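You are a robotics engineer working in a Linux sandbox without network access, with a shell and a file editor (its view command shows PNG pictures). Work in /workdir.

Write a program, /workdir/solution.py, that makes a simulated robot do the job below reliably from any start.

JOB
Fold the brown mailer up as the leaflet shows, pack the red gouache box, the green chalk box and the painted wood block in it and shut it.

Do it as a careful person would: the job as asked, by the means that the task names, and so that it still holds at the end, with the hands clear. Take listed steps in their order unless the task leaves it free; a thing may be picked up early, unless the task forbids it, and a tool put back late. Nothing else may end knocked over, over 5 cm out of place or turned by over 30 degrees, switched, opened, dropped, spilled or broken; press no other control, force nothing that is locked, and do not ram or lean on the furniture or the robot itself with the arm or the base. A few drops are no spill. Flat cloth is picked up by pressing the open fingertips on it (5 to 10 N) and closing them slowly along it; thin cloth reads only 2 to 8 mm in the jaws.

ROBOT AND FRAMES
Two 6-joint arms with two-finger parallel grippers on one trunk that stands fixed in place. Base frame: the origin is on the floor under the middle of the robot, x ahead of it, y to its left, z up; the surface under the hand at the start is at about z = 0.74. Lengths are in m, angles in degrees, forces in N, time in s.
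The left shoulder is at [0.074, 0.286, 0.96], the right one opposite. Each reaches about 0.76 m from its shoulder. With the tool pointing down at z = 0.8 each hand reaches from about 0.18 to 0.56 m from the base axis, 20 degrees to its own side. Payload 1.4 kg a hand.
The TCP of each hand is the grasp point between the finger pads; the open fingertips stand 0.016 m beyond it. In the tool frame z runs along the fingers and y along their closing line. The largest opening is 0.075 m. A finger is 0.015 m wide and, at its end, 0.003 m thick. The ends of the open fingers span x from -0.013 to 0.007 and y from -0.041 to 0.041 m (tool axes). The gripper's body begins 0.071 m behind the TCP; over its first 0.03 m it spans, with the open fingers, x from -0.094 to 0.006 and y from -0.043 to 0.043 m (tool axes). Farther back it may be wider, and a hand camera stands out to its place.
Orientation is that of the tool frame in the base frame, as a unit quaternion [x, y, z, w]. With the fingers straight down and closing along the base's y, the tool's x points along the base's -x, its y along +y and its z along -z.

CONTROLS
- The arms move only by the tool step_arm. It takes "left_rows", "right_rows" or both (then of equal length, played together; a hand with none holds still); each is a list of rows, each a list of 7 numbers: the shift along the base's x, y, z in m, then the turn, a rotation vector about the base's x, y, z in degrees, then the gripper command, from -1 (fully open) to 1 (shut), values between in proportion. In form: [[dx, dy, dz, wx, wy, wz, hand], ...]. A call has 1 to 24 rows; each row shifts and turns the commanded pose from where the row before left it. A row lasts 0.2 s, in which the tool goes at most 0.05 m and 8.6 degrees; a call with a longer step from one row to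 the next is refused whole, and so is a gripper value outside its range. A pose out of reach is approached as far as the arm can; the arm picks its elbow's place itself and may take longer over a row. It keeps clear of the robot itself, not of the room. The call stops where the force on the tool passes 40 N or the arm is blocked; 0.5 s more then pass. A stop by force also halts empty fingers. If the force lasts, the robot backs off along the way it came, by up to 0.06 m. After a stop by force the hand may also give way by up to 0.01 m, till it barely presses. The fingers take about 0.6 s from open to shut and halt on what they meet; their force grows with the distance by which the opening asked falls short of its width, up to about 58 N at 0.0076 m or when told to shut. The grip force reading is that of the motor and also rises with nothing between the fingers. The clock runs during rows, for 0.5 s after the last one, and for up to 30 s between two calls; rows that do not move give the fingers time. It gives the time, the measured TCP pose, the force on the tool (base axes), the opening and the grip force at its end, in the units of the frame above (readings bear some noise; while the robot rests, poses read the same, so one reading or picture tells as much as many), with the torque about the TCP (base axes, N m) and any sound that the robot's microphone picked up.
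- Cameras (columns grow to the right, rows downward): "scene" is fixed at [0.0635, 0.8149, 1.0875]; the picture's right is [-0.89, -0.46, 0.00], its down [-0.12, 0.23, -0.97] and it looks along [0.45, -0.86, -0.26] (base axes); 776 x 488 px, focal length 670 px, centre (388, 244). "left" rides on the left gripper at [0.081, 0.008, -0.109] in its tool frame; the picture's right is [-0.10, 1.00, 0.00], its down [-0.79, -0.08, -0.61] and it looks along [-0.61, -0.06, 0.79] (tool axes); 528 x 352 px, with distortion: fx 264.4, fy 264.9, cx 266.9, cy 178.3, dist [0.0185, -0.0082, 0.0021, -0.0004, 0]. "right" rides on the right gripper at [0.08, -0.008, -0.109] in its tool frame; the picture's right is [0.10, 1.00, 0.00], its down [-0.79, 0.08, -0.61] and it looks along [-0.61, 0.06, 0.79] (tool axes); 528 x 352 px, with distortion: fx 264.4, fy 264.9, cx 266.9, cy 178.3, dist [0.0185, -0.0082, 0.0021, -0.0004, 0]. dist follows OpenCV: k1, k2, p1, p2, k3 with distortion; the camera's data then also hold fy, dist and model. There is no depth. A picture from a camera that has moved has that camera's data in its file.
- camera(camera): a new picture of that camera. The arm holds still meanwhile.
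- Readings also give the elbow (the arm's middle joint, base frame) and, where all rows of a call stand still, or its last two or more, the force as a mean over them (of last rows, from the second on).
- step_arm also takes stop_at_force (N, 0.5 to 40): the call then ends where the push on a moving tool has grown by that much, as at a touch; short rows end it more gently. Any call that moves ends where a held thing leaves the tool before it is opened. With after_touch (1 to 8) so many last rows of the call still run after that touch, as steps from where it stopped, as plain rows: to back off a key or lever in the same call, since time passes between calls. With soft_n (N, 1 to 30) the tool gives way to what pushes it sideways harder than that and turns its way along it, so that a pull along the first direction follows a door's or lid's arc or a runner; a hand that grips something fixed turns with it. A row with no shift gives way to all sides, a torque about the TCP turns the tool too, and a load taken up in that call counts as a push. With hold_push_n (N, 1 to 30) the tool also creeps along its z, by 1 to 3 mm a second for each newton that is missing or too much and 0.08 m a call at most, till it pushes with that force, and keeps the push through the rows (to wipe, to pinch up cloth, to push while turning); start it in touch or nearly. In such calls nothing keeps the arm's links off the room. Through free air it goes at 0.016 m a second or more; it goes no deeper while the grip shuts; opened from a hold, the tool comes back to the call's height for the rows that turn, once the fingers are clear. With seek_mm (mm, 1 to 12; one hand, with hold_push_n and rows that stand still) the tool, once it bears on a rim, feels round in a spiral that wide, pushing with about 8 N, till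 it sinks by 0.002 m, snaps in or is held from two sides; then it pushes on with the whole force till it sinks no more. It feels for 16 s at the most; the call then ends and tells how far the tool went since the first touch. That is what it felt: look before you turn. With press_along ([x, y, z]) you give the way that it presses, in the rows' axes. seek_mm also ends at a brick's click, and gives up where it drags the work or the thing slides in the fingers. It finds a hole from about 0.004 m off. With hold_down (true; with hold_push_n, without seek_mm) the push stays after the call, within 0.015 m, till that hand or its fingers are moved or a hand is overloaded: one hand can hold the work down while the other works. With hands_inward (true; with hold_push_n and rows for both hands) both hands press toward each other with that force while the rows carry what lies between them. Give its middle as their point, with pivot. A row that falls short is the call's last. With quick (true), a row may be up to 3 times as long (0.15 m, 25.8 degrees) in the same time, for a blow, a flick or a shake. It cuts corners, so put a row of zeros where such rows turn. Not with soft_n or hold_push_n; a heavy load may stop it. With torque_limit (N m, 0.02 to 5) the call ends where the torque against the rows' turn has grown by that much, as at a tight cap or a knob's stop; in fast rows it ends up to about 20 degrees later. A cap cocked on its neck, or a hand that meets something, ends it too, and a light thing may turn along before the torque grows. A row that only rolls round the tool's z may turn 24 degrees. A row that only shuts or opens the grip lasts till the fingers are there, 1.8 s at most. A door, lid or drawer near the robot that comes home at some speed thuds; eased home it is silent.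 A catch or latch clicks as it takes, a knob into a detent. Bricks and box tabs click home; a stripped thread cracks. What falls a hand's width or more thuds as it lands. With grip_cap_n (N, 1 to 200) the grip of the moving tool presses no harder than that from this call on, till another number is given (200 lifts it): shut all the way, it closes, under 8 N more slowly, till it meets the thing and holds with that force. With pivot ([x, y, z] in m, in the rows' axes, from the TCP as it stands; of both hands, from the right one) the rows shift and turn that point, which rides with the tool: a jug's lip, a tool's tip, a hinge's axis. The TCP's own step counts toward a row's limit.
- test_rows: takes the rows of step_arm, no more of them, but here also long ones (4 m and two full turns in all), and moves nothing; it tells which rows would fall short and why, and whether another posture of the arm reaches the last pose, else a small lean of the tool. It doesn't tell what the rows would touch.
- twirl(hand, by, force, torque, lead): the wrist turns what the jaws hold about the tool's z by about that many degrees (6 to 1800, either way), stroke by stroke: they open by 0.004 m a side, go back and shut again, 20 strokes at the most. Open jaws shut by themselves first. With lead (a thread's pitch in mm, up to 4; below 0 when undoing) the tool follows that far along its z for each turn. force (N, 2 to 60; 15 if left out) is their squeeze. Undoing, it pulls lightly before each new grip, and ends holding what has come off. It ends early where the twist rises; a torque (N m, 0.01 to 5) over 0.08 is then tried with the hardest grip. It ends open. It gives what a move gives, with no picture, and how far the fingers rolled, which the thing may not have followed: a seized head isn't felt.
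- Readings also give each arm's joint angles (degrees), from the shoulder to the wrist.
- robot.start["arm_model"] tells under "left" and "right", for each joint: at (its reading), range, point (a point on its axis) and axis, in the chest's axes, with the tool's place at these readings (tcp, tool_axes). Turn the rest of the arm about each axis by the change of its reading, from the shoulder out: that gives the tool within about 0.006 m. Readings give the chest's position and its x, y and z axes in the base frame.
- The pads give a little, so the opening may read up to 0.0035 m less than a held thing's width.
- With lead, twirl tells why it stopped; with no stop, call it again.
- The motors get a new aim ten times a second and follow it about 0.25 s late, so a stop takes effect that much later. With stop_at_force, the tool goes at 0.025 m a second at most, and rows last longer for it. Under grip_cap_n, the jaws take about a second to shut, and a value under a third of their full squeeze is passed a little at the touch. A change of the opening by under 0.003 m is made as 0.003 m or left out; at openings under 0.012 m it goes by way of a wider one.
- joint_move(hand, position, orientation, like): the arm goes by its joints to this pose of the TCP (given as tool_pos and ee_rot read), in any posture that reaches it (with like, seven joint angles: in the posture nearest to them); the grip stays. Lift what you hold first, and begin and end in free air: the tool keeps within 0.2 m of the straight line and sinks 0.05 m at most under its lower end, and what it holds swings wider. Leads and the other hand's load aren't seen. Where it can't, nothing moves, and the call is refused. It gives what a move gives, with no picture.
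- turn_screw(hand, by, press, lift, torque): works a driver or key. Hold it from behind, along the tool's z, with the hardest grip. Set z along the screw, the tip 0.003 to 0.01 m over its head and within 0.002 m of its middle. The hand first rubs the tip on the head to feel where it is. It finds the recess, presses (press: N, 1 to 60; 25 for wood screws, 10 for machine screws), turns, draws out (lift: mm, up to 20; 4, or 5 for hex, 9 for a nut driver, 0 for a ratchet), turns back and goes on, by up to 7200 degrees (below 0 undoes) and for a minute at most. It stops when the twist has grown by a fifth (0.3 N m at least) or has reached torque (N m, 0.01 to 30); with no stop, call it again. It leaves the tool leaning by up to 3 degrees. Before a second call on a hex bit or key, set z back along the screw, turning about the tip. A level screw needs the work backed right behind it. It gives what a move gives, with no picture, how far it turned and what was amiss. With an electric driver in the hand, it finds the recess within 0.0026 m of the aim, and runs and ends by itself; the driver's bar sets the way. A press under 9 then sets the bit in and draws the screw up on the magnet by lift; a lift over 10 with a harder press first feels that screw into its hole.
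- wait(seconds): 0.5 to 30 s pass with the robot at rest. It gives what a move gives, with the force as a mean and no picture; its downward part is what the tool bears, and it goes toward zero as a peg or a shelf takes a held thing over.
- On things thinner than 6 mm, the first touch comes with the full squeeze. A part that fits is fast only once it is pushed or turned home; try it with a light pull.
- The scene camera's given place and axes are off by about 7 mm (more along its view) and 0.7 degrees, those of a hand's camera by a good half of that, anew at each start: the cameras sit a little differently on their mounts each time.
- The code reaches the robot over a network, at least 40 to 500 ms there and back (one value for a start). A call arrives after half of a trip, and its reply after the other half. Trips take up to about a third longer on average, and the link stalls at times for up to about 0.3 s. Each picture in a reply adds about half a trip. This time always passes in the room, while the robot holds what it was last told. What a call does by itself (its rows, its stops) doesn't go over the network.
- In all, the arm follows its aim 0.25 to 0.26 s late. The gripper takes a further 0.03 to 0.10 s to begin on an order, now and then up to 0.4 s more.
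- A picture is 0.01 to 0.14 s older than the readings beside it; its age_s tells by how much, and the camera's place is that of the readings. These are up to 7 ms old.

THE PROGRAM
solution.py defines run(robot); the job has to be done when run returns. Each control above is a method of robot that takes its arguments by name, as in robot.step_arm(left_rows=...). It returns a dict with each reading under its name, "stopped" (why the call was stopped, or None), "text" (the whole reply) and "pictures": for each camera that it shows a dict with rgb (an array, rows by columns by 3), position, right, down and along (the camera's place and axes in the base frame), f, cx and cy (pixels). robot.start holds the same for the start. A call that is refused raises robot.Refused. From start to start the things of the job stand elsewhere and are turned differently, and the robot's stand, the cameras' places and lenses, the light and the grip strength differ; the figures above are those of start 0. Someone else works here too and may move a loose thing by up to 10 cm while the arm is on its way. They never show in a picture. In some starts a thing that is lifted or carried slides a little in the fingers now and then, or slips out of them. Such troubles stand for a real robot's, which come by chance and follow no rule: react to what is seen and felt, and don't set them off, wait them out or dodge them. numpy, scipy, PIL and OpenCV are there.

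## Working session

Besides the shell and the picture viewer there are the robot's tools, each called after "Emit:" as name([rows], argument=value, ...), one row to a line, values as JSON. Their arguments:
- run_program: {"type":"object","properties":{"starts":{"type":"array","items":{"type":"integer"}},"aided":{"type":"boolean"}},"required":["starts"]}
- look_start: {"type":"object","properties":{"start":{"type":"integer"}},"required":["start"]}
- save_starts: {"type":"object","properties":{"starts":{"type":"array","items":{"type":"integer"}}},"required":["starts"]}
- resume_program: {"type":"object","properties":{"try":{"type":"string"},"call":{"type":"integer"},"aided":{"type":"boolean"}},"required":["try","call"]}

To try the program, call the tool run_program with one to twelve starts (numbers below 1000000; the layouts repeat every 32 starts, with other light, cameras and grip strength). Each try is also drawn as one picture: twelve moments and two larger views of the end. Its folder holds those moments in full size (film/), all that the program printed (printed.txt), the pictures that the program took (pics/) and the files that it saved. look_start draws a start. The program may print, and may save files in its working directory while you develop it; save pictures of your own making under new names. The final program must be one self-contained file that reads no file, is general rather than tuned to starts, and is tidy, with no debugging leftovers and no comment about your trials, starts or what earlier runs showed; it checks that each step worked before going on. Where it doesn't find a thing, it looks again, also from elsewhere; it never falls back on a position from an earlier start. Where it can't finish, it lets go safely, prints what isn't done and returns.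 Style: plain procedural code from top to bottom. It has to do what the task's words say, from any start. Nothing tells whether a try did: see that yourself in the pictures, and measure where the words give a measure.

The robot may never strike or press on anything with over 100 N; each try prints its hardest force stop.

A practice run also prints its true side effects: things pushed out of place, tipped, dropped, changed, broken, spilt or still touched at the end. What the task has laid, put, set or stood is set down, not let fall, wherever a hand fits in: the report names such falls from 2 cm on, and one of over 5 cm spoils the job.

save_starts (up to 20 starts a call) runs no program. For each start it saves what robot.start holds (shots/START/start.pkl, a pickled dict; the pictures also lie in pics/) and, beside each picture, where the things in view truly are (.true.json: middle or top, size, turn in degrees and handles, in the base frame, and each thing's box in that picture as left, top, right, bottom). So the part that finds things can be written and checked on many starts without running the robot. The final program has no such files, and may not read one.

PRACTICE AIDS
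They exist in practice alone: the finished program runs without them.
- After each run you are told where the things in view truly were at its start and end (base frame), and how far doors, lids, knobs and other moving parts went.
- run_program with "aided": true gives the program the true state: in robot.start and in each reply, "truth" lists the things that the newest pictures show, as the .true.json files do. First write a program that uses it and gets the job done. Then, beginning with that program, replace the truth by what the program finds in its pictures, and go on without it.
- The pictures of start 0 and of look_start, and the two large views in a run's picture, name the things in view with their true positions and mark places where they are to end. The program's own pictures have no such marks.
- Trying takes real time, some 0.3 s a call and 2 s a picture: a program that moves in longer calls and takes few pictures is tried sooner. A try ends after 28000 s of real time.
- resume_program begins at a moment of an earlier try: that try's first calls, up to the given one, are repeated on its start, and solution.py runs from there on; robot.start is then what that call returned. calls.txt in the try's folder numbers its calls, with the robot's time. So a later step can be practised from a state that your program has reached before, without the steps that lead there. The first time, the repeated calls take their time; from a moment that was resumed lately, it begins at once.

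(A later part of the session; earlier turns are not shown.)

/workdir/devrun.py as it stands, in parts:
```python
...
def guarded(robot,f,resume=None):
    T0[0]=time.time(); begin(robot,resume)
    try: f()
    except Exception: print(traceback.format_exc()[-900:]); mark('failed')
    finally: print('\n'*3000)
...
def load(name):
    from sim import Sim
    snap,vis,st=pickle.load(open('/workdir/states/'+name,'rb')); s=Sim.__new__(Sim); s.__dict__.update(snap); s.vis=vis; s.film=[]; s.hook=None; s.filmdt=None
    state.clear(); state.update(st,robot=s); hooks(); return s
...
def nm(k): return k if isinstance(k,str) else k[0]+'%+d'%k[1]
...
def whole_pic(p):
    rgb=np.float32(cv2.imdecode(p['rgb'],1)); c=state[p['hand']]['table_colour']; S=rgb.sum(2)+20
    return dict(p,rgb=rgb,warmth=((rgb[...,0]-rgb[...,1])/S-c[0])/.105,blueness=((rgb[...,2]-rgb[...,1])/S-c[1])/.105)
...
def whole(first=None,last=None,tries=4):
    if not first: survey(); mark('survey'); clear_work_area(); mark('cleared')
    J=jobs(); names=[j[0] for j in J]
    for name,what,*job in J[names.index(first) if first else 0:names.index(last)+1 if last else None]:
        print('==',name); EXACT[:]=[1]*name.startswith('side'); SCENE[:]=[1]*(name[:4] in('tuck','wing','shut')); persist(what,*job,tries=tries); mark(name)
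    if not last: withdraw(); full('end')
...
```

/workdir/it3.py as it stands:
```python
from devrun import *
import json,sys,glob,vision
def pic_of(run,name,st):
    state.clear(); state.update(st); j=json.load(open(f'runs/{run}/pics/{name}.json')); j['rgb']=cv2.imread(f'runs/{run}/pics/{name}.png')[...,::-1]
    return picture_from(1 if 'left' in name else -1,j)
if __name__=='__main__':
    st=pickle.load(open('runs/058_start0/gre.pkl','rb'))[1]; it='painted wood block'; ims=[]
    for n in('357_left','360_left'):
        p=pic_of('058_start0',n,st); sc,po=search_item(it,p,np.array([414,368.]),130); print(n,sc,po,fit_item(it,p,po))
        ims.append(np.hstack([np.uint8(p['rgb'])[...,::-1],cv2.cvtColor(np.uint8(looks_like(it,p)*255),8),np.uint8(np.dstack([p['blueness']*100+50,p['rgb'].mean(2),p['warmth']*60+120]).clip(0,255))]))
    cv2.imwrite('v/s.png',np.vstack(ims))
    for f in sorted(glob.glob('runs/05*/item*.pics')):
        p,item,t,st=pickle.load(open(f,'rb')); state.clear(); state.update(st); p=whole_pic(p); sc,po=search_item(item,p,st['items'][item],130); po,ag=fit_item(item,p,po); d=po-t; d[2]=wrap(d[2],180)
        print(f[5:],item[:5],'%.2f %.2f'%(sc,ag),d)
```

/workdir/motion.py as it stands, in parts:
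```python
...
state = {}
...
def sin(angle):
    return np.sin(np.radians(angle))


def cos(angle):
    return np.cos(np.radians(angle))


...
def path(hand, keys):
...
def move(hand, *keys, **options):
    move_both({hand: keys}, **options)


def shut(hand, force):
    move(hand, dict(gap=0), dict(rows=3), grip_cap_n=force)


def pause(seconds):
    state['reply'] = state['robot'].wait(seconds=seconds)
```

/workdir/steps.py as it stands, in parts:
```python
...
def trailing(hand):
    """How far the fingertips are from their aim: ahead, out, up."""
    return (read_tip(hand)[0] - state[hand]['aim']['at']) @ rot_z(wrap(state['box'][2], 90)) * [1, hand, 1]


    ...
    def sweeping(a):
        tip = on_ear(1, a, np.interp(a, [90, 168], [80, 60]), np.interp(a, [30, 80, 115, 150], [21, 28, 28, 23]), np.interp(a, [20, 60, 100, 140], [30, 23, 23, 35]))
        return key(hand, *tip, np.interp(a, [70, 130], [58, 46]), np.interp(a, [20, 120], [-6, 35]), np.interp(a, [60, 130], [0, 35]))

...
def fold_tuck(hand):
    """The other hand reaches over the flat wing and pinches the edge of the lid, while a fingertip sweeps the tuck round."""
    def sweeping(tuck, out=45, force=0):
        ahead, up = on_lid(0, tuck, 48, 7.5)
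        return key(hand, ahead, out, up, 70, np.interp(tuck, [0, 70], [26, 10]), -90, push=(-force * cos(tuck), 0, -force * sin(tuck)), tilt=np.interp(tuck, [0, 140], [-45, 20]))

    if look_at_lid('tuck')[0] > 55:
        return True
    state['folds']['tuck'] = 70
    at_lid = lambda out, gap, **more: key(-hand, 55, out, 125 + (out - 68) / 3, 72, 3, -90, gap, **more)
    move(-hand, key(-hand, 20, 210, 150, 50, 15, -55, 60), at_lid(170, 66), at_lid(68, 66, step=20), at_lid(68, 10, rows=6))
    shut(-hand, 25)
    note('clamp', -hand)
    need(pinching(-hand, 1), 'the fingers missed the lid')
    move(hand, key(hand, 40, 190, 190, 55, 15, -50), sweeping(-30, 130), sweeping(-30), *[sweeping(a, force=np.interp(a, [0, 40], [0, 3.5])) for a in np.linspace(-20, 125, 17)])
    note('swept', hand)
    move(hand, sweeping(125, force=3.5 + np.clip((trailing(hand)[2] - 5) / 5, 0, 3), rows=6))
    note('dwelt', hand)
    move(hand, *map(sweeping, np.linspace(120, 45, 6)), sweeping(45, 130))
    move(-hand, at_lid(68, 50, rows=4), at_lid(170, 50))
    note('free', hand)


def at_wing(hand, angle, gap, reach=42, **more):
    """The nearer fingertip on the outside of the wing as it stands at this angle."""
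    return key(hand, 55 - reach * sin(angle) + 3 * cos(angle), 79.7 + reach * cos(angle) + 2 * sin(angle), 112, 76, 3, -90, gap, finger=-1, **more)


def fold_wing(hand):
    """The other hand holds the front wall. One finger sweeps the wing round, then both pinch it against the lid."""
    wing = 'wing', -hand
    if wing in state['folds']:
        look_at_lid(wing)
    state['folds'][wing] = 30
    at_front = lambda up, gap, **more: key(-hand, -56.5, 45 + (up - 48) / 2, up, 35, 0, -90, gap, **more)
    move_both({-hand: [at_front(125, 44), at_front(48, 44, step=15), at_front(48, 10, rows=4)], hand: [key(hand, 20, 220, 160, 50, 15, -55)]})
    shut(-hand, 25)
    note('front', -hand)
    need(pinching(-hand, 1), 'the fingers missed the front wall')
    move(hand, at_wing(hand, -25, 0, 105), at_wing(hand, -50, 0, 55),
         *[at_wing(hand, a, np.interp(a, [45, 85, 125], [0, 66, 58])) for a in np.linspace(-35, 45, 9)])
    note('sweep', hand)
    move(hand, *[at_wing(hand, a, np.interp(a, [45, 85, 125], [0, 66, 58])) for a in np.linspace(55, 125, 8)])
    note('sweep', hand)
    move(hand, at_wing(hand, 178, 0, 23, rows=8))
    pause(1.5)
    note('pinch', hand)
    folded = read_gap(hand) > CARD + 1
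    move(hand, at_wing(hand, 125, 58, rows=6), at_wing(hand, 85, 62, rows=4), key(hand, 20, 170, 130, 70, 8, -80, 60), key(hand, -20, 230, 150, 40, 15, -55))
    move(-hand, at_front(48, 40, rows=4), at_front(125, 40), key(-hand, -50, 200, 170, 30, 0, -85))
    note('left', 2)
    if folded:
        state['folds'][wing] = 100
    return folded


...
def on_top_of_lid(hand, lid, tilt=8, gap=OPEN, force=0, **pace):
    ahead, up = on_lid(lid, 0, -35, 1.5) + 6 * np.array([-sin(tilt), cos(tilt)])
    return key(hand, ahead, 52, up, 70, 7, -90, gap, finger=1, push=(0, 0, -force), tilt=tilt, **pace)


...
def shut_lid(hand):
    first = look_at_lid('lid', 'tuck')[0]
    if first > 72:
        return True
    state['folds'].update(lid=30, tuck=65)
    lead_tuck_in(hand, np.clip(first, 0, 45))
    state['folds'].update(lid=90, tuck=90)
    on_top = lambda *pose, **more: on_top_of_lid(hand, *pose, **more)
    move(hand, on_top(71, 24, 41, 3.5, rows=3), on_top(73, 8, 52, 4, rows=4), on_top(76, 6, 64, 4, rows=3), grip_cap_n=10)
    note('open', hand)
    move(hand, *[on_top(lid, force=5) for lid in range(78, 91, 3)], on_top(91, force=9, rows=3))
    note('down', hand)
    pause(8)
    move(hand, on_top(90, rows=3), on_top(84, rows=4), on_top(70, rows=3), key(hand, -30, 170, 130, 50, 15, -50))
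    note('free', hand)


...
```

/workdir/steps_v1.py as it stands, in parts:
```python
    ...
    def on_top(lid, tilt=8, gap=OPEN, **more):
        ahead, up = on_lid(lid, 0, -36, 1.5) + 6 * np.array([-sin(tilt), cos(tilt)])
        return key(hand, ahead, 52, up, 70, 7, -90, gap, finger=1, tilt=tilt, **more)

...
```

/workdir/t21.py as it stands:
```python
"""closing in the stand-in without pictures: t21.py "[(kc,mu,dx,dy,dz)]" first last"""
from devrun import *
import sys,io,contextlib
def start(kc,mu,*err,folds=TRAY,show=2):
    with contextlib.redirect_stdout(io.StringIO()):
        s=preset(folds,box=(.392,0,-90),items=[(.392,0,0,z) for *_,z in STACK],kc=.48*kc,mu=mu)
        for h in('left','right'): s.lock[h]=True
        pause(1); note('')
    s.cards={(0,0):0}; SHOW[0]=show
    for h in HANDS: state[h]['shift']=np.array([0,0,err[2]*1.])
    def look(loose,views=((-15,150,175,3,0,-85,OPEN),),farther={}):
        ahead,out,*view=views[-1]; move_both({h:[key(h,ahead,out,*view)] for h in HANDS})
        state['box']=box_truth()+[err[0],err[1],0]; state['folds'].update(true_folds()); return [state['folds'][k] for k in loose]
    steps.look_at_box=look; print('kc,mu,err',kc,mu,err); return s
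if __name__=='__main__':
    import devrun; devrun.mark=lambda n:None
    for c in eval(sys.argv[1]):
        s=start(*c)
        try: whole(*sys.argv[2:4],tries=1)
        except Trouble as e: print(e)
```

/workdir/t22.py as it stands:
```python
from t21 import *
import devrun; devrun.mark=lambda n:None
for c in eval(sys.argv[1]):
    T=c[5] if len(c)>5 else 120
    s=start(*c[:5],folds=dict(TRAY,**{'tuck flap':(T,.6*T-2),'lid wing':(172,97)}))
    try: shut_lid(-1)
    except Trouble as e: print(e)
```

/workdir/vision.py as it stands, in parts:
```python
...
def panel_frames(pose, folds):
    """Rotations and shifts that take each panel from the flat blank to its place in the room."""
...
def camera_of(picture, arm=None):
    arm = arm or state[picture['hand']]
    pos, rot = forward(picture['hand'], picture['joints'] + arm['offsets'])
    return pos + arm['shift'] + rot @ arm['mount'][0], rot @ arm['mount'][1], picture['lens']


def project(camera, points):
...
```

```bash
cd /workdir; python3 - <<'E'
s=open('steps.py').read()
s=s.replace("""    move(hand, sweeping(125, force=3.5 + np.clip((trailing(hand)[2] - 5) / 5, 0, 3), rows=6))""","""    move(hand, sweeping(125, force=3.5 + np.clip((trailing(hand)[2] - 5) / 5, 0, 3)), dict(rows=5))""")
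open('steps.py','w').write(s)
E
W=200 ./par t21.py "[(1,.4,0,0,0)]" "[(1.3,.5,3,2,-3)]" tuck shut
```

```text
kc,mu,err 1 0.4 (0, 0, 0)
== tuck
  7  14 clamp  r e(0,-2,-1) w0 F(0,0,0) g3 box(3,3,-3)  {rf-1|rW 6 rf1|Lid 23 rf-1|Lid 11 rf1|rW 4} <>
  9  21 swept  l e(4,1,3) w1 F(-2,1,4) g0 Lid=3 T=120  {rf1|Lid 8 rf1|rW 5 rf-1|Lid 9 rf-1|rW 7 lf1|T 2 lf-1|T 2} <>
 10  23 dwelt  l e(5,1,3) w2 F(-2,1,3) g0  {lf-1|T 2 rf1|Lid 3 rf1|rW 4 rf-1|Lid 5 rf-1|rW 4} <>
 12  28 free   l e(1,3,1) w0 F(0,0,0) g0 T=71  {lf1|T 3 lf-1|T 3 rf1|Lid 6 rf1|rW 4 rf-1|Lid 5 rf-1|rW 4} <>
== wing+1
 16  38 front  r e(0,0,-1) w0 F(1,1,3) g3 box(0,0,0)  {rf1|F 7 rf-1|F 13} <>
 17  42 sweep  l e(4,3,0) w1 F(1,1,0) g0 B=92 lW=34 tilt1  {rf1|F 9 rf-1|F 9} <>
 18  44 sweep  l e(1,2,-1) w0 F(0,1,0) g58 B=87 lW=117 box(1,-1,-1)  {rf1|F 8 rf-1|F 8} <>
 20  48 pinch  l e(9,7,1) w2 F(4,11,1) g5 B=90 lW=172 box(4,-3,-1) tilt1  {lf-1|lW 65 rf1|F 10 rf-1|F 11 lf1|Lid 57 lf1|lW 18} <>
 22  55 left   l e(-2,0,-1) w0 F(0,0,0) g0 r e(1,0,1) w0 F(0,0,0) g15 B=88 lW=104 box(6,-4,-2)  {lf1|Lid 56 lf1|lW 14 lf-1|lW 62 rf1|F 10 rf-1|F 9} <>
== wing-1
 25  63 front  l e(0,0,-1) w0 F(0,0,0) g3 box(0,0,0)  {lf1|F 8 lf-1|F 8} <>
 26  67 sweep  r e(5,3,-1) w1 F(1,0,0) g0 B=92 rW=33  {lf1|F 8 lf-1|F 9} <>
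 27  69 sweep  r e(1,1,0) w0 F(0,1,0) g58 B=86 Lid=1 rW=118  {lf1|F 7 lf-1|F 9} <>
 29  73 pinch  r e(3,4,1) w1 F(1,11,5) g6 B=90 rW=172  {lf1|F 12 lf-1|F 11 rf1|rW 58 rf-1|Lid 33 rf-1|rW 16} <>
 31  81 left   l e(1,2,0) w0 F(0,0,0) g15 r e(0,0,0) w0 F(0,0,0) g0 B=88 rW=104 box(1,1,0)  {lf1|F 9 lf-1|F 10 rf1|rW 58 rf-1|Lid 32 rf-1|rW 16} <>
== shut
 34  90 V      r e(-4,0,0) w1 F(-2,2,6) g42 B=92 Lid=24 T=113 box(0,0,0)  {rf-1|Lid 8 rf1|T 10} <>
 35  92 L46    r e(-2,0,2) w1 F(-2,2,4) g39 Lid=44  {rf1|T 11 rf-1|Lid 9} <>
 36  95 L70 69 r e(2,-1,4) w1 F(-2,0,2) g36 Lid=67 box(7,1,0) margin0  {rf1|T 10 rf-1|Lid 9} <>
 37  97 open   r e(8,2,2) w2 F(2,1,3) g64 F=85 Lid=71 T=101 box(8,1,0) tilt1 margin1  {rf1|T 4 rf-1|Lid 4} <>
 38 100 down   r e(3,4,-3) w2 F(-2,4,9) g75 Lid=91 T=89  {rf-1|Lid 10} <base|T 3>
 40 112 free   r e(2,1,1) w0 F(0,0,0) g0  {rf-1|Lid 11} <base|T 3>
kc,mu,err 1.3 0.5 (3, 2, -3)
== tuck
  7  14 clamp  r e(-1,-2,-1) w0 F(0,0,1) g3 box(2,1,-3)  {rf1|Lid 23 rf-1|Lid 9 rf-1|rW 5 rf1|rW 4} <>
  9  21 swept  l e(3,2,5) w1 F(-3,2,4) g0 B=88 Lid=4 T=115  {rf1|Lid 8 rf1|rW 3 rf-1|Lid 9 rf-1|rW 5 lf1|T 3 lf-1|T 3} <>
 10  23 dwelt  l e(3,1,5) w1 F(-3,2,4) g0  {lf1|T 3 lf-1|T 3 rf1|Lid 3 rf1|rW 2 rf-1|Lid 3} <>
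 12  28 free   l e(1,3,1) w0 F(0,0,0) g0 Lid=2 T=68  {lf1|T 2 lf-1|T 2 rf1|Lid 7 rf1|rW 3 rf-1|Lid 6 rf-1|rW 4} <>
== wing+1
 16  38 front  r e(-1,0,-1) w0 F(0,0,0) g3 box(-1,-2,0)  {rf1|F 10 rf-1|F 6} <>
 17  42 sweep  l e(6,3,2) w2 F(1,1,0) g0 B=92 lW=24 tilt1 margin5  {rf1|F 7 rf-1|F 9} <>
 18  44 sweep  l e(3,4,0) w1 F(0,1,0) g58 B=89 lW=117 box(0,-3,-1)  {lf-1|lW 3 rf1|F 8 rf-1|F 8} <>
 20  48 pinch  l e(14,11,0) w3 F(-1,3,-1) g3 lW=172 box(4,-7,-3)  {lf-1|lW 62 rf1|F 12 rf-1|F 11 lf1|Lid 57 lf1|lW 20} <>
 22  55 left   l e(-2,0,-1) w0 F(0,0,0) g0 r e(1,1,1) w0 F(0,0,0) g15 B=87 lW=104  {lf1|Lid 44 lf1|lW 18 lf-1|lW 59 rf1|F 12 rf-1|F 11} <>
 25  63 front  r e(-1,0,-1) w0 F(0,0,0) g3 box(-1,-2,0)  {rf1|F 16 rf-1|F 9} <>
 26  67 sweep  l e(0,-1,1) w0 F(0,0,0) g0 margin2  {rf1|F 6 rf-1|F 9} <>
 27  69 sweep  l e(0,1,0) w0 F(0,1,0) g58 B=86 lW=116  {rf1|F 4 rf-1|F 6} <>
 29  73 pinch  l e(13,9,1) w3 F(-2,0,-1) g4 B=90 lW=172 box(6,-8,-2)  {lf-1|lW 65 rf1|F 11 rf-1|F 11 lf1|Lid 56 lf1|lW 18} <>
 31  81 left   l e(-1,0,0) w0 F(0,0,0) g0 r e(1,0,1) w0 F(0,0,0) g15 B=88 lW=107  {lf1|Lid 47 lf1|lW 16 lf-1|lW 65 rf1|F 7 rf-1|F 9} <>
folding the left wing
```

```bash
cd /workdir; python3 - <<'E'
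s=open('steps.py').read()
s=s.replace("""    move(hand, at_wing(hand, 178, 0, 23, rows=8))
    pause(1.5)
""","""    move(hand, at_wing(hand, 168, 13, 27, rows=7))
    shut(hand, 10)
""")
open('steps.py','w').write(s)
E
W=200 ./par t21.py "[(1,.4,-3,-3,0)]" "[(1.3,.5,3,2,-3)]" tuck shut | grep -v "sweep\|front\|clamp"
```

```text
kc,mu,err 1 0.4 (-3, -3, 0)
== tuck
  9  21 swept  l e(4,1,3) w1 F(-2,1,4) g0 Lid=2 T=120  {rf1|Lid 10 rf1|rW 9 rf-1|Lid 10 rf-1|rW 8 lf1|T 2 lf-1|T 2} <>
 10  23 dwelt  l e(5,1,3) w1 F(-2,0,3) g0  {lf-1|T 2 rf1|Lid 8 rf1|rW 9 rf-1|Lid 7 rf-1|rW 8} <>
 12  28 free   l e(1,3,1) w0 F(0,0,0) g0 T=71  {rf1|Lid 9 rf1|rW 7 rf-1|Lid 7 rf-1|rW 8} <>
== wing+1
 20  48 pinch  l e(7,4,0) w2 F(1,2,0) g8 B=91 lW=172 box(6,2,-1)  {lf-1|lW 10 rf1|F 7 rf-1|F 9 lf1|Lid 8 lf1|lW 2} <>
 22  55 left   l e(-3,0,-2) w1 F(0,0,0) g0 r e(1,0,1) w0 F(0,0,0) g15 F=88 B=88 lW=102  {lf1|Lid 8 lf-1|lW 10 rf1|F 7 rf-1|F 8} <>
== wing-1
 29  73 pinch  r e(5,3,0) w1 F(0,1,-1) g7 B=89 rW=172  {lf1|F 7 lf-1|F 9 rf1|rW 10 rf-1|Lid 8 rf-1|rW 2} <>
 31  81 left   l e(1,2,0) w0 F(0,0,0) g15 r e(0,0,0) w0 F(0,0,0) g0 F=88 B=87 rW=102 box(3,4,1)  {lf1|F 6 lf-1|F 9 rf1|rW 10 rf-1|Lid 7} <>
== shut
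 34  89 V      r e(-5,1,-2) w2 F(-1,-2,4) g42 B=92 Lid=28 T=113 box(3,3,0)  {rf-1|Lid 7 rf1|T 9} <>
 35  91 L46    r e(-1,0,2) w0 F(-2,2,4) g37 Lid=45  {rf1|T 11 rf-1|Lid 9} <>
 36  94 L70 68 r e(3,-1,5) w2 F(-2,0,2) g37 Lid=66 box(8,4,0) margin0  {rf1|T 8 rf-1|Lid 7} <>
 37  97 open   r e(8,2,2) w2 F(2,1,3) g64 F=85 Lid=71 T=102 tilt1 margin1  {rf1|T 4 rf-1|Lid 4} <>
 38  99 down   r e(3,4,-3) w2 F(-1,3,9) g75 Lid=91 T=89  {rf-1|Lid 11} <base|T 3>
 40 111 free   r e(2,1,1) w0 F(0,0,0) g0  {rf-1|Lid 11} <base|T 3>
kc,mu,err 1.3 0.5 (3, 2, -3)
== tuck
  9  21 swept  l e(3,2,5) w1 F(-3,2,4) g0 B=88 Lid=4 T=115  {rf1|Lid 8 rf1|rW 3 rf-1|Lid 9 rf-1|rW 5 lf1|T 3 lf-1|T 3} <>
 10  23 dwelt  l e(3,1,5) w1 F(-3,2,4) g0  {lf1|T 3 lf-1|T 3 rf1|Lid 3 rf1|rW 2 rf-1|Lid 3} <>
 12  28 free   l e(1,3,1) w0 F(0,0,0) g0 Lid=2 T=68  {lf1|T 2 lf-1|T 2 rf1|Lid 7 rf1|rW 3 rf-1|Lid 6 rf-1|rW 4} <>
== wing+1
 20  48 pinch  l e(8,6,-2) w2 F(1,5,0) g7 lW=172 box(1,-4,-2)  {lf-1|lW 11 rf1|F 8 rf-1|F 9 lf1|Lid 11 lf1|lW 2} <>
 22  55 left   l e(-2,0,-1) w0 F(0,0,0) g0 r e(1,1,1) w0 F(0,0,0) g15 B=86 lW=102  {lf1|Lid 10 lf1|lW 2 lf-1|lW 11 rf1|F 9 rf-1|F 9} <>
== wing-1
 29  73 pinch  r e(6,4,1) w1 F(1,4,0) g8 rW=172  {lf1|F 7 lf-1|F 9 rf1|rW 10 rf-1|Lid 8 rf-1|rW 2} <>
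 31  81 left   l e(1,2,1) w0 F(0,0,0) g15 r e(0,0,0) w0 F(0,0,0) g0 rW=102  {lf1|F 7 lf-1|F 9 rf1|rW 10 rf-1|Lid 7} <>
== shut
 34  89 V      r e(-4,0,2) w1 F(-2,2,6) g42 B=92 Lid=22 T=113 box(-3,-2,0)  {rf1|T 7 rf-1|Lid 7} <>
 35  91 L46    r e(-2,0,3) w1 F(-2,2,4) g40 Lid=40  {rf1|T 12 rf-1|Lid 9} <>
 36  94 L70 67 r e(2,-2,7) w1 F(-2,0,3) g38 Lid=62 box(6,-1,0) margin0  {rf1|T 11 rf-1|Lid 10} <>
 37  97 open   r e(12,0,8) w3 F(2,1,4) g64 F=84 T=103 margin4  {rf1|T 10 rf-1|Lid 9} <>
 38  99 down   r e(4,4,-6) w2 F(-1,3,9) g75 Lid=90 T=90  {rf-1|Lid 9} <F|T 2 base|T 2>
 40 111 free   r e(2,1,1) w0 F(0,0,0) g0  {rf-1|Lid 11} <base|T 2>
```

```bash
cd /workdir; python3 - <<'E'
s=open('steps.py').read()
s=s.replace("gap, finger=1, push=(0, 0, -force), tilt=tilt, **pace)","gap, finger=1, push=(-force * cos(lid), 0, -force * sin(lid)), tilt=tilt, **pace)")
s=s.replace("on_top(71, 24, 41, 3.5, rows=3), on_top(73, 8, 52, 4, rows=4), on_top(76, 6, 64, 4, rows=3)","on_top(71, 24, 41, 4, rows=3), on_top(73, 8, 52, 4.5, rows=4), on_top(76, 6, 64, 4.5, rows=3)")
open('steps.py','w').write(s)
E
W=200 ./par t22.py "[(1,.4,-3,-3,0),(.6,.8,3,0,3)]" "[(1.3,.5,3,2,-3),(1.3,.3,-4,2,-5)]" | grep -v "sweep\|front\|clamp"
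cat > solution.py <<'E'
import sys,os; sys.path.insert(0,'/workdir')
from devrun import *
def go(): state['adrift']=True; whole('tuck',tries=1)
def run(robot): guarded(robot,go,('058_start0','gre'))
E
```

```text
kc,mu,err 1 0.4 (-3, -3, 0)
  7  14 V      r e(-5,1,-3) w2 F(-2,1,4) g42 B=92 Lid=28 T=113 box(3,3,0)  {rf-1|Lid 6 rf1|T 9} <>
  8  16 L46    r e(-1,0,2) w0 F(-2,2,4) g37 Lid=44  {rf1|T 10 rf-1|Lid 9} <>
  9  19 L70 69 r e(3,0,3) w0 F(-2,0,2) g37 Lid=67 box(8,4,0) margin0  {rf1|T 7 rf-1|Lid 6} <>
 10  21 open   r e(-3,3,-5) w1 F(1,0,2) g64 F=85 Lid=79 T=98 box(9,4,0) margin4  {rf1|T 4 rf-1|Lid 4} <>
 11  24 down   r e(-2,2,-2) w1 F(-2,3,10) g75 B=90 Lid=92 T=88  {rf-1|Lid 10} <base|T 3>
 13  36 free   r e(1,1,1) w0 F(0,0,0) g0  {rf-1|Lid 12} <base|T 4>
kc,mu,err 0.6 0.8 (3, 0, 3)
  7  14 V      r e(-9,1,-5) w3 F(-2,1,4) g48 Lid=31 T=113 box(-3,0,0)  {rf1|T 11 rf-1|Lid 8} <T|rW 3 T|lW 3>
  8  16 L46    r e(-5,1,-6) w2 F(-1,0,2) g45 Lid=49  {rf1|T 11 rf-1|Lid 8} <T|rW 3 T|lW 3>
  9  19 L70 69 r e(2,1,0) w1 F(-2,-1,2) g43 Lid=71 box(1,-1,0) margin0  {rf1|T 11 rf-1|Lid 10 rf1|F 2} <T|rW 3 T|lW 2>
 10  21 open   r e(-10,5,-12) w4 F(1,0,2) g64 F=84 B=92 Lid=86 T=93 box(-1,-1,-2) margin4  {rf1|F 4 rf1|T 10 rf-1|Lid 11} <T|rW 2 T|lW 2 rfe|rt 2 lfe|lt 2>
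 11  24 down   r e(1,3,0) w1 F(-3,5,12) g75 B=84 Lid=98 T=81 box(1,0,-2)  {rf-1|Lid 13} <base|T 4 rbe|rt 2 lbe|lt 2>
 13  36 free   r e(1,1,1) w0 F(0,0,0) g0 B=86 Lid=96 T=83 box(2,1,-2)  {rf-1|Lid 13} <base|T 4 rfe|rt 3 lfe|lt 3>
kc,mu,err 1.3 0.5 (3, 2, -3)
  7  14 V      r e(-4,0,1) w1 F(-2,2,6) g42 B=92 Lid=20 T=113 box(-3,-2,0)  {rf1|T 7 rf-1|Lid 7} <>
  8  16 L46    r e(-2,0,3) w1 F(-2,2,4) g40 Lid=39  {rf1|T 11 rf-1|Lid 9} <>
  9  19 L70 67 r e(2,-2,7) w1 F(-2,0,3) g39 Lid=62 box(5,0,0) margin1  {rf1|T 11 rf-1|Lid 10} <>
 10  21 open   r e(4,0,4) w2 F(2,1,4) g64 F=84 Lid=67 T=102  {rf1|T 10 rf-1|Lid 9} <>
 11  24 down   r e(1,2,-5) w1 F(-1,1,8) g75 Lid=90 T=90  {rf-1|Lid 9} <base|T 2>
 13  36 free   r e(1,1,1) w0 F(0,0,0) g0 Lid=88  {rf-1|Lid 11} <base|T 3>
kc,mu,err 1.3 0.3 (-4, 2, -5)
  7  14 V      r e(-4,1,0) w2 F(-2,2,6) g42 B=92 Lid=23 T=107 box(2,-3,-1)  {rf-1|Lid 6 rf1|T 6} <>
  8  16 L46    r e(1,0,5) w1 F(-2,1,4) g36 Lid=38 T=112  {rf1|T 7 rf-1|Lid 6} <>
  9  19 L70 67 r e(2,-2,7) w1 F(-2,0,3) g36 Lid=61 box(7,-2,-1) margin0  {rf1|T 5 rf-1|Lid 5} <>
 10  21 open   r e(7,1,4) w2 F(2,1,4) g64 F=84 Lid=66 T=103 tilt1 margin5  {rf1|T 4 rf-1|Lid 5} <>
 11  24 down   r e(0,4,-7) w2 F(-1,2,8) g75 Lid=90 T=90  {rf-1|Lid 8} <base|T 2>
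 13  36 free   r e(1,1,1) w0 F(0,0,0) g0 Lid=88  {rf-1|Lid 9} <base|T 2>
```

Emit:
resume_program(try="058_start0", call=303, aided=true)

```text
start 0: the program ran to its end; ended at 882 s after 73 calls; force stops 0; side effects: none; picture: runs/061_start0/film.png
truly, at the start (base frame, m): brown mailer middle [0.508, -0.066, 0.741], turned 19.0 degrees; red gouache box middle [0.404, -0.341, 0.748], turned 2.0 degrees; brown mailer inside top [0.507, -0.062, 0.743], turned 19.0 degrees; green chalk box middle [0.543, -0.325, 0.748], turned -10.0 degrees; painted wood block middle [0.441, 0.316, 0.748], turned -42.0 degrees; brown mailer left inner wall middle [0.319, -0.132, 0.741], turned to 0.0 degrees (shut 90.0, open 0.0); brown mailer left wall top middle [0.354, -0.12, 0.741], turned to 0.0 degrees (shut 90.0, open 0.0); brown mailer left lid wing middle [0.349, 0.07, 0.741], turned to 0.0 degrees (shut 90.0, open 0.0); brown mailer left outer wall middle [0.389, -0.107, 0.741], turned to -0.0 degrees (shut 90.0, open 0.0); brown mailer left front ear middle [0.431, -0.188, 0.741], turned to -0.0 degrees (shut 90.0, open 0.0); brown mailer left back ear middle [0.372, -0.018, 0.741], turned to 0.0 degrees (shut 90.0, open 0.0); brown mailer lid middle [0.448, 0.104, 0.741], turned to -0.0 degrees (shut 90.0, open 0.0); brown mailer tuck flap middle [0.42, 0.185, 0.741], turned to -0.0 degrees (shut 90.0, open 0.0); brown mailer back wall middle [0.478, 0.02, 0.741], turned to -0.0 degrees (shut 90.0, open 0.0); brown mailer front wall middle [0.538, -0.152, 0.741], turned to 0.0 degrees (shut 90.0, open 0.0); brown mailer right lid wing middle [0.548, 0.139, 0.741], turned to 0.0 degrees (shut 90.0, open 0.0)
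truly, at the end (base frame, m): painted wood block middle [0.414, 0.368, 0.748], turned 1.0 degrees; brown mailer left wall top middle [0.376, 0.104, 0.81], turned to 93.3 degrees (shut 90.0, open 0.0); brown mailer left outer wall middle [0.376, 0.108, 0.776], turned to 89.6 degrees (shut 90.0, open 0.0); brown mailer left inner wall middle [0.377, 0.101, 0.776], turned to 86.1 degrees (shut 90.0, open 0.0); brown mailer left lid wing middle [0.378, 0.095, 0.783], turned to 93.0 degrees (shut 90.0, open 0.0); brown mailer right wall top middle [0.383, -0.071, 0.81], turned to 91.6 degrees (shut 90.0, open 0.0); brown mailer right outer wall middle [0.383, -0.074, 0.776], turned to 89.6 degrees (shut 90.0, open 0.0); brown mailer right inner wall middle [0.383, -0.067, 0.776], turned to 87.8 degrees (shut 90.0, open 0.0); brown mailer right lid wing middle [0.384, -0.062, 0.783], turned to 90.1 degrees (shut 90.0, open 0.0); brown mailer lid middle [0.38, 0.017, 0.808], turned to 91.3 degrees (shut 90.0, open 0.0); brown mailer front wall middle [0.323, 0.015, 0.776], turned to 89.4 degrees (shut 90.0, open 0.0); brown mailer back wall middle [0.436, 0.019, 0.776], turned to 91.0 degrees (shut 90.0, open 0.0)
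truly, parts that move: brown mailer left inner wall turns from 90 (shut) to 0 (open) degrees: 0 at the start, 0 to 86.1 on the way, 86.1 at the end; brown mailer left wall top turns from 90 (shut) to 0 (open) degrees: 0 at the start, 0 to 93.6 on the way, 93.3 at the end; brown mailer left lid wing turns from 90 (shut) to 0 (open) degrees: 0 at the start, 0 to 172 on the way, 93 at the end; brown mailer left outer wall turns from 90 (shut) to 0 (open) degrees: -0 at the start, -0 to 89.6 on the way, 89.6 at the end; brown mailer left front ear turns from 90 (shut) to 0 (open) degrees: -0 at the start, -0 to 89.5 on the way, 89.5 at the end; brown mailer left back ear turns from 90 (shut) to 0 (open) degrees: 0 at the start, 0 to 89.5 on the way, 89.5 at the end; brown mailer lid turns from 90 (shut) to 0 (open) degrees: -0 at the start, -1.1 to 91.4 on the way, 91.3 at the end; brown mailer tuck flap turns from 90 (shut) to 0 (open) degrees: -0 at the start, -0 to 131 on the way, 88.3 at the end
```

```bash
cd /workdir; ./last 200
```

```text
/workdir/runs/061_start0
== tuck
310 736 regain l e(-4,2,-10) w1 F(0,-1,-1) g75 rt=92 lt=94 rO=90 lO=90 rI=88 lI=86 lbe=90 rbe=90 T=7 box(2,-5,0)
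311 737 regain r e(-7,5,-9) w2 F(-1,-1,-1) g75
312 737 look   rfe=90 lfe=90 box(5,-5,-1)
         agree 848/1 tuck 8/7 err[-5.4  4.5  0.5] 
314 746 clamp  r e(-2,-2,-4) w0 F(0,1,5) g3 B=90 F=89 box(3,-3,-3)
316 753 swept  l e(-4,5,-13) w3 F(-1,1,3) g0 T=130 box(3,-1,-3)
317 755 dwelt  l e(-2,5,-13) w3 F(-1,0,3) g0
319 761 free   l e(-1,2,-1) w0 F(-2,-1,-1) g0 T=72
326 766 look   box(6,-4,0)
         agree 998/1 tuck 74/72 err[-6.5  4.1  0.3] 
MARK tuck call 326 real 218
== wing+1
328 775 front  r e(0,1,-5) w1 F(0,3,5) g3 box(4,-5,-1)
329 779 sweep  l e(6,4,-1) w2 F(4,3,-1) g0 lW=22 F=91 Lid=5 box(3,-3,0) tilt1 margin3
330 781 sweep  l e(-2,3,-4) w1 F(0,3,2) g58 lW=116 Lid=1
332 785 pinch  l e(4,5,-4) w2 F(-2,3,0) g6 lW=172 box(5,-5,-1)
334 794 left   l e(-5,-1,-2) w1 F(0,2,-2) g0 r e(0,1,0) w0 F(0,0,-1) g11 lW=93
MARK wing+1 call 334 real 462
== wing-1
336 802 front  l e(-1,0,-2) w1 F(1,1,5) g3 box(3,-5,0)
337 806 sweep  r e(9,8,-5) w3 F(4,3,-1) g0 rW=21 Lid=5 tilt1
338 808 sweep  r e(2,5,-4) w1 F(-2,3,1) g58 rW=123 Lid=1
340 813 pinch  r e(6,3,-3) w2 F(-3,4,2) g7 rW=172 box(5,-3,1)
342 822 left   l e(-3,3,-4) w1 F(-1,0,-2) g11 r e(-2,1,0) w1 F(0,0,-2) g0 rW=94 Lid=0
MARK wing-1 call 342 real 753
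== shut
349 826 look   box(5,-4,-1)
         agree 1088/1 lid 1/-0 tuck 66/72 err[-5.2  4.   0.7] 
351 836 V      r e(-1,4,-6) w2 F(1,0,3) g41 T=129 Lid=18 box(-5,-5,-3)
352 838 L46    r e(2,4,-2) w1 F(0,0,5) g38 Lid=37
353 841 STOP stopped in row 7 (right hand): the held thing left the tool; the comma rW=90 T=131 Lid=52 box(-7,-4,4) margin1
354 843 L70 68 r e(6,2,3) w2 F(0,0,4) g36 Lid=62 box(-5,-3,4)
355 846 open   r e(-12,3,-12) w3 F(2,0,1) g64 T=96 Lid=83 box(-9,-1,1)
356 848 down   r e(-6,2,-7) w1 F(-2,1,11) g74 F=89 T=88 Lid=91
358 862 free   r e(4,1,0) w1 F(-2,0,0) g0
365 868 regain l e(1,1,-1) w0 F(2,1,1) g74
366 869 regain r e(1,0,-3) w1 F(2,0,1) g75
367 869 look   box(6,-4,-1)
         agree 1151/1 lid 88/91 tuck 88/88 err[-6.3  4.1  0.5] 
MARK shut call 367 real 978
376 881 end    lt=93 lO=90 lI=86 lW=93 rt=92 rO=90 rI=88 rW=90 Lid=91 F=89 B=91
```

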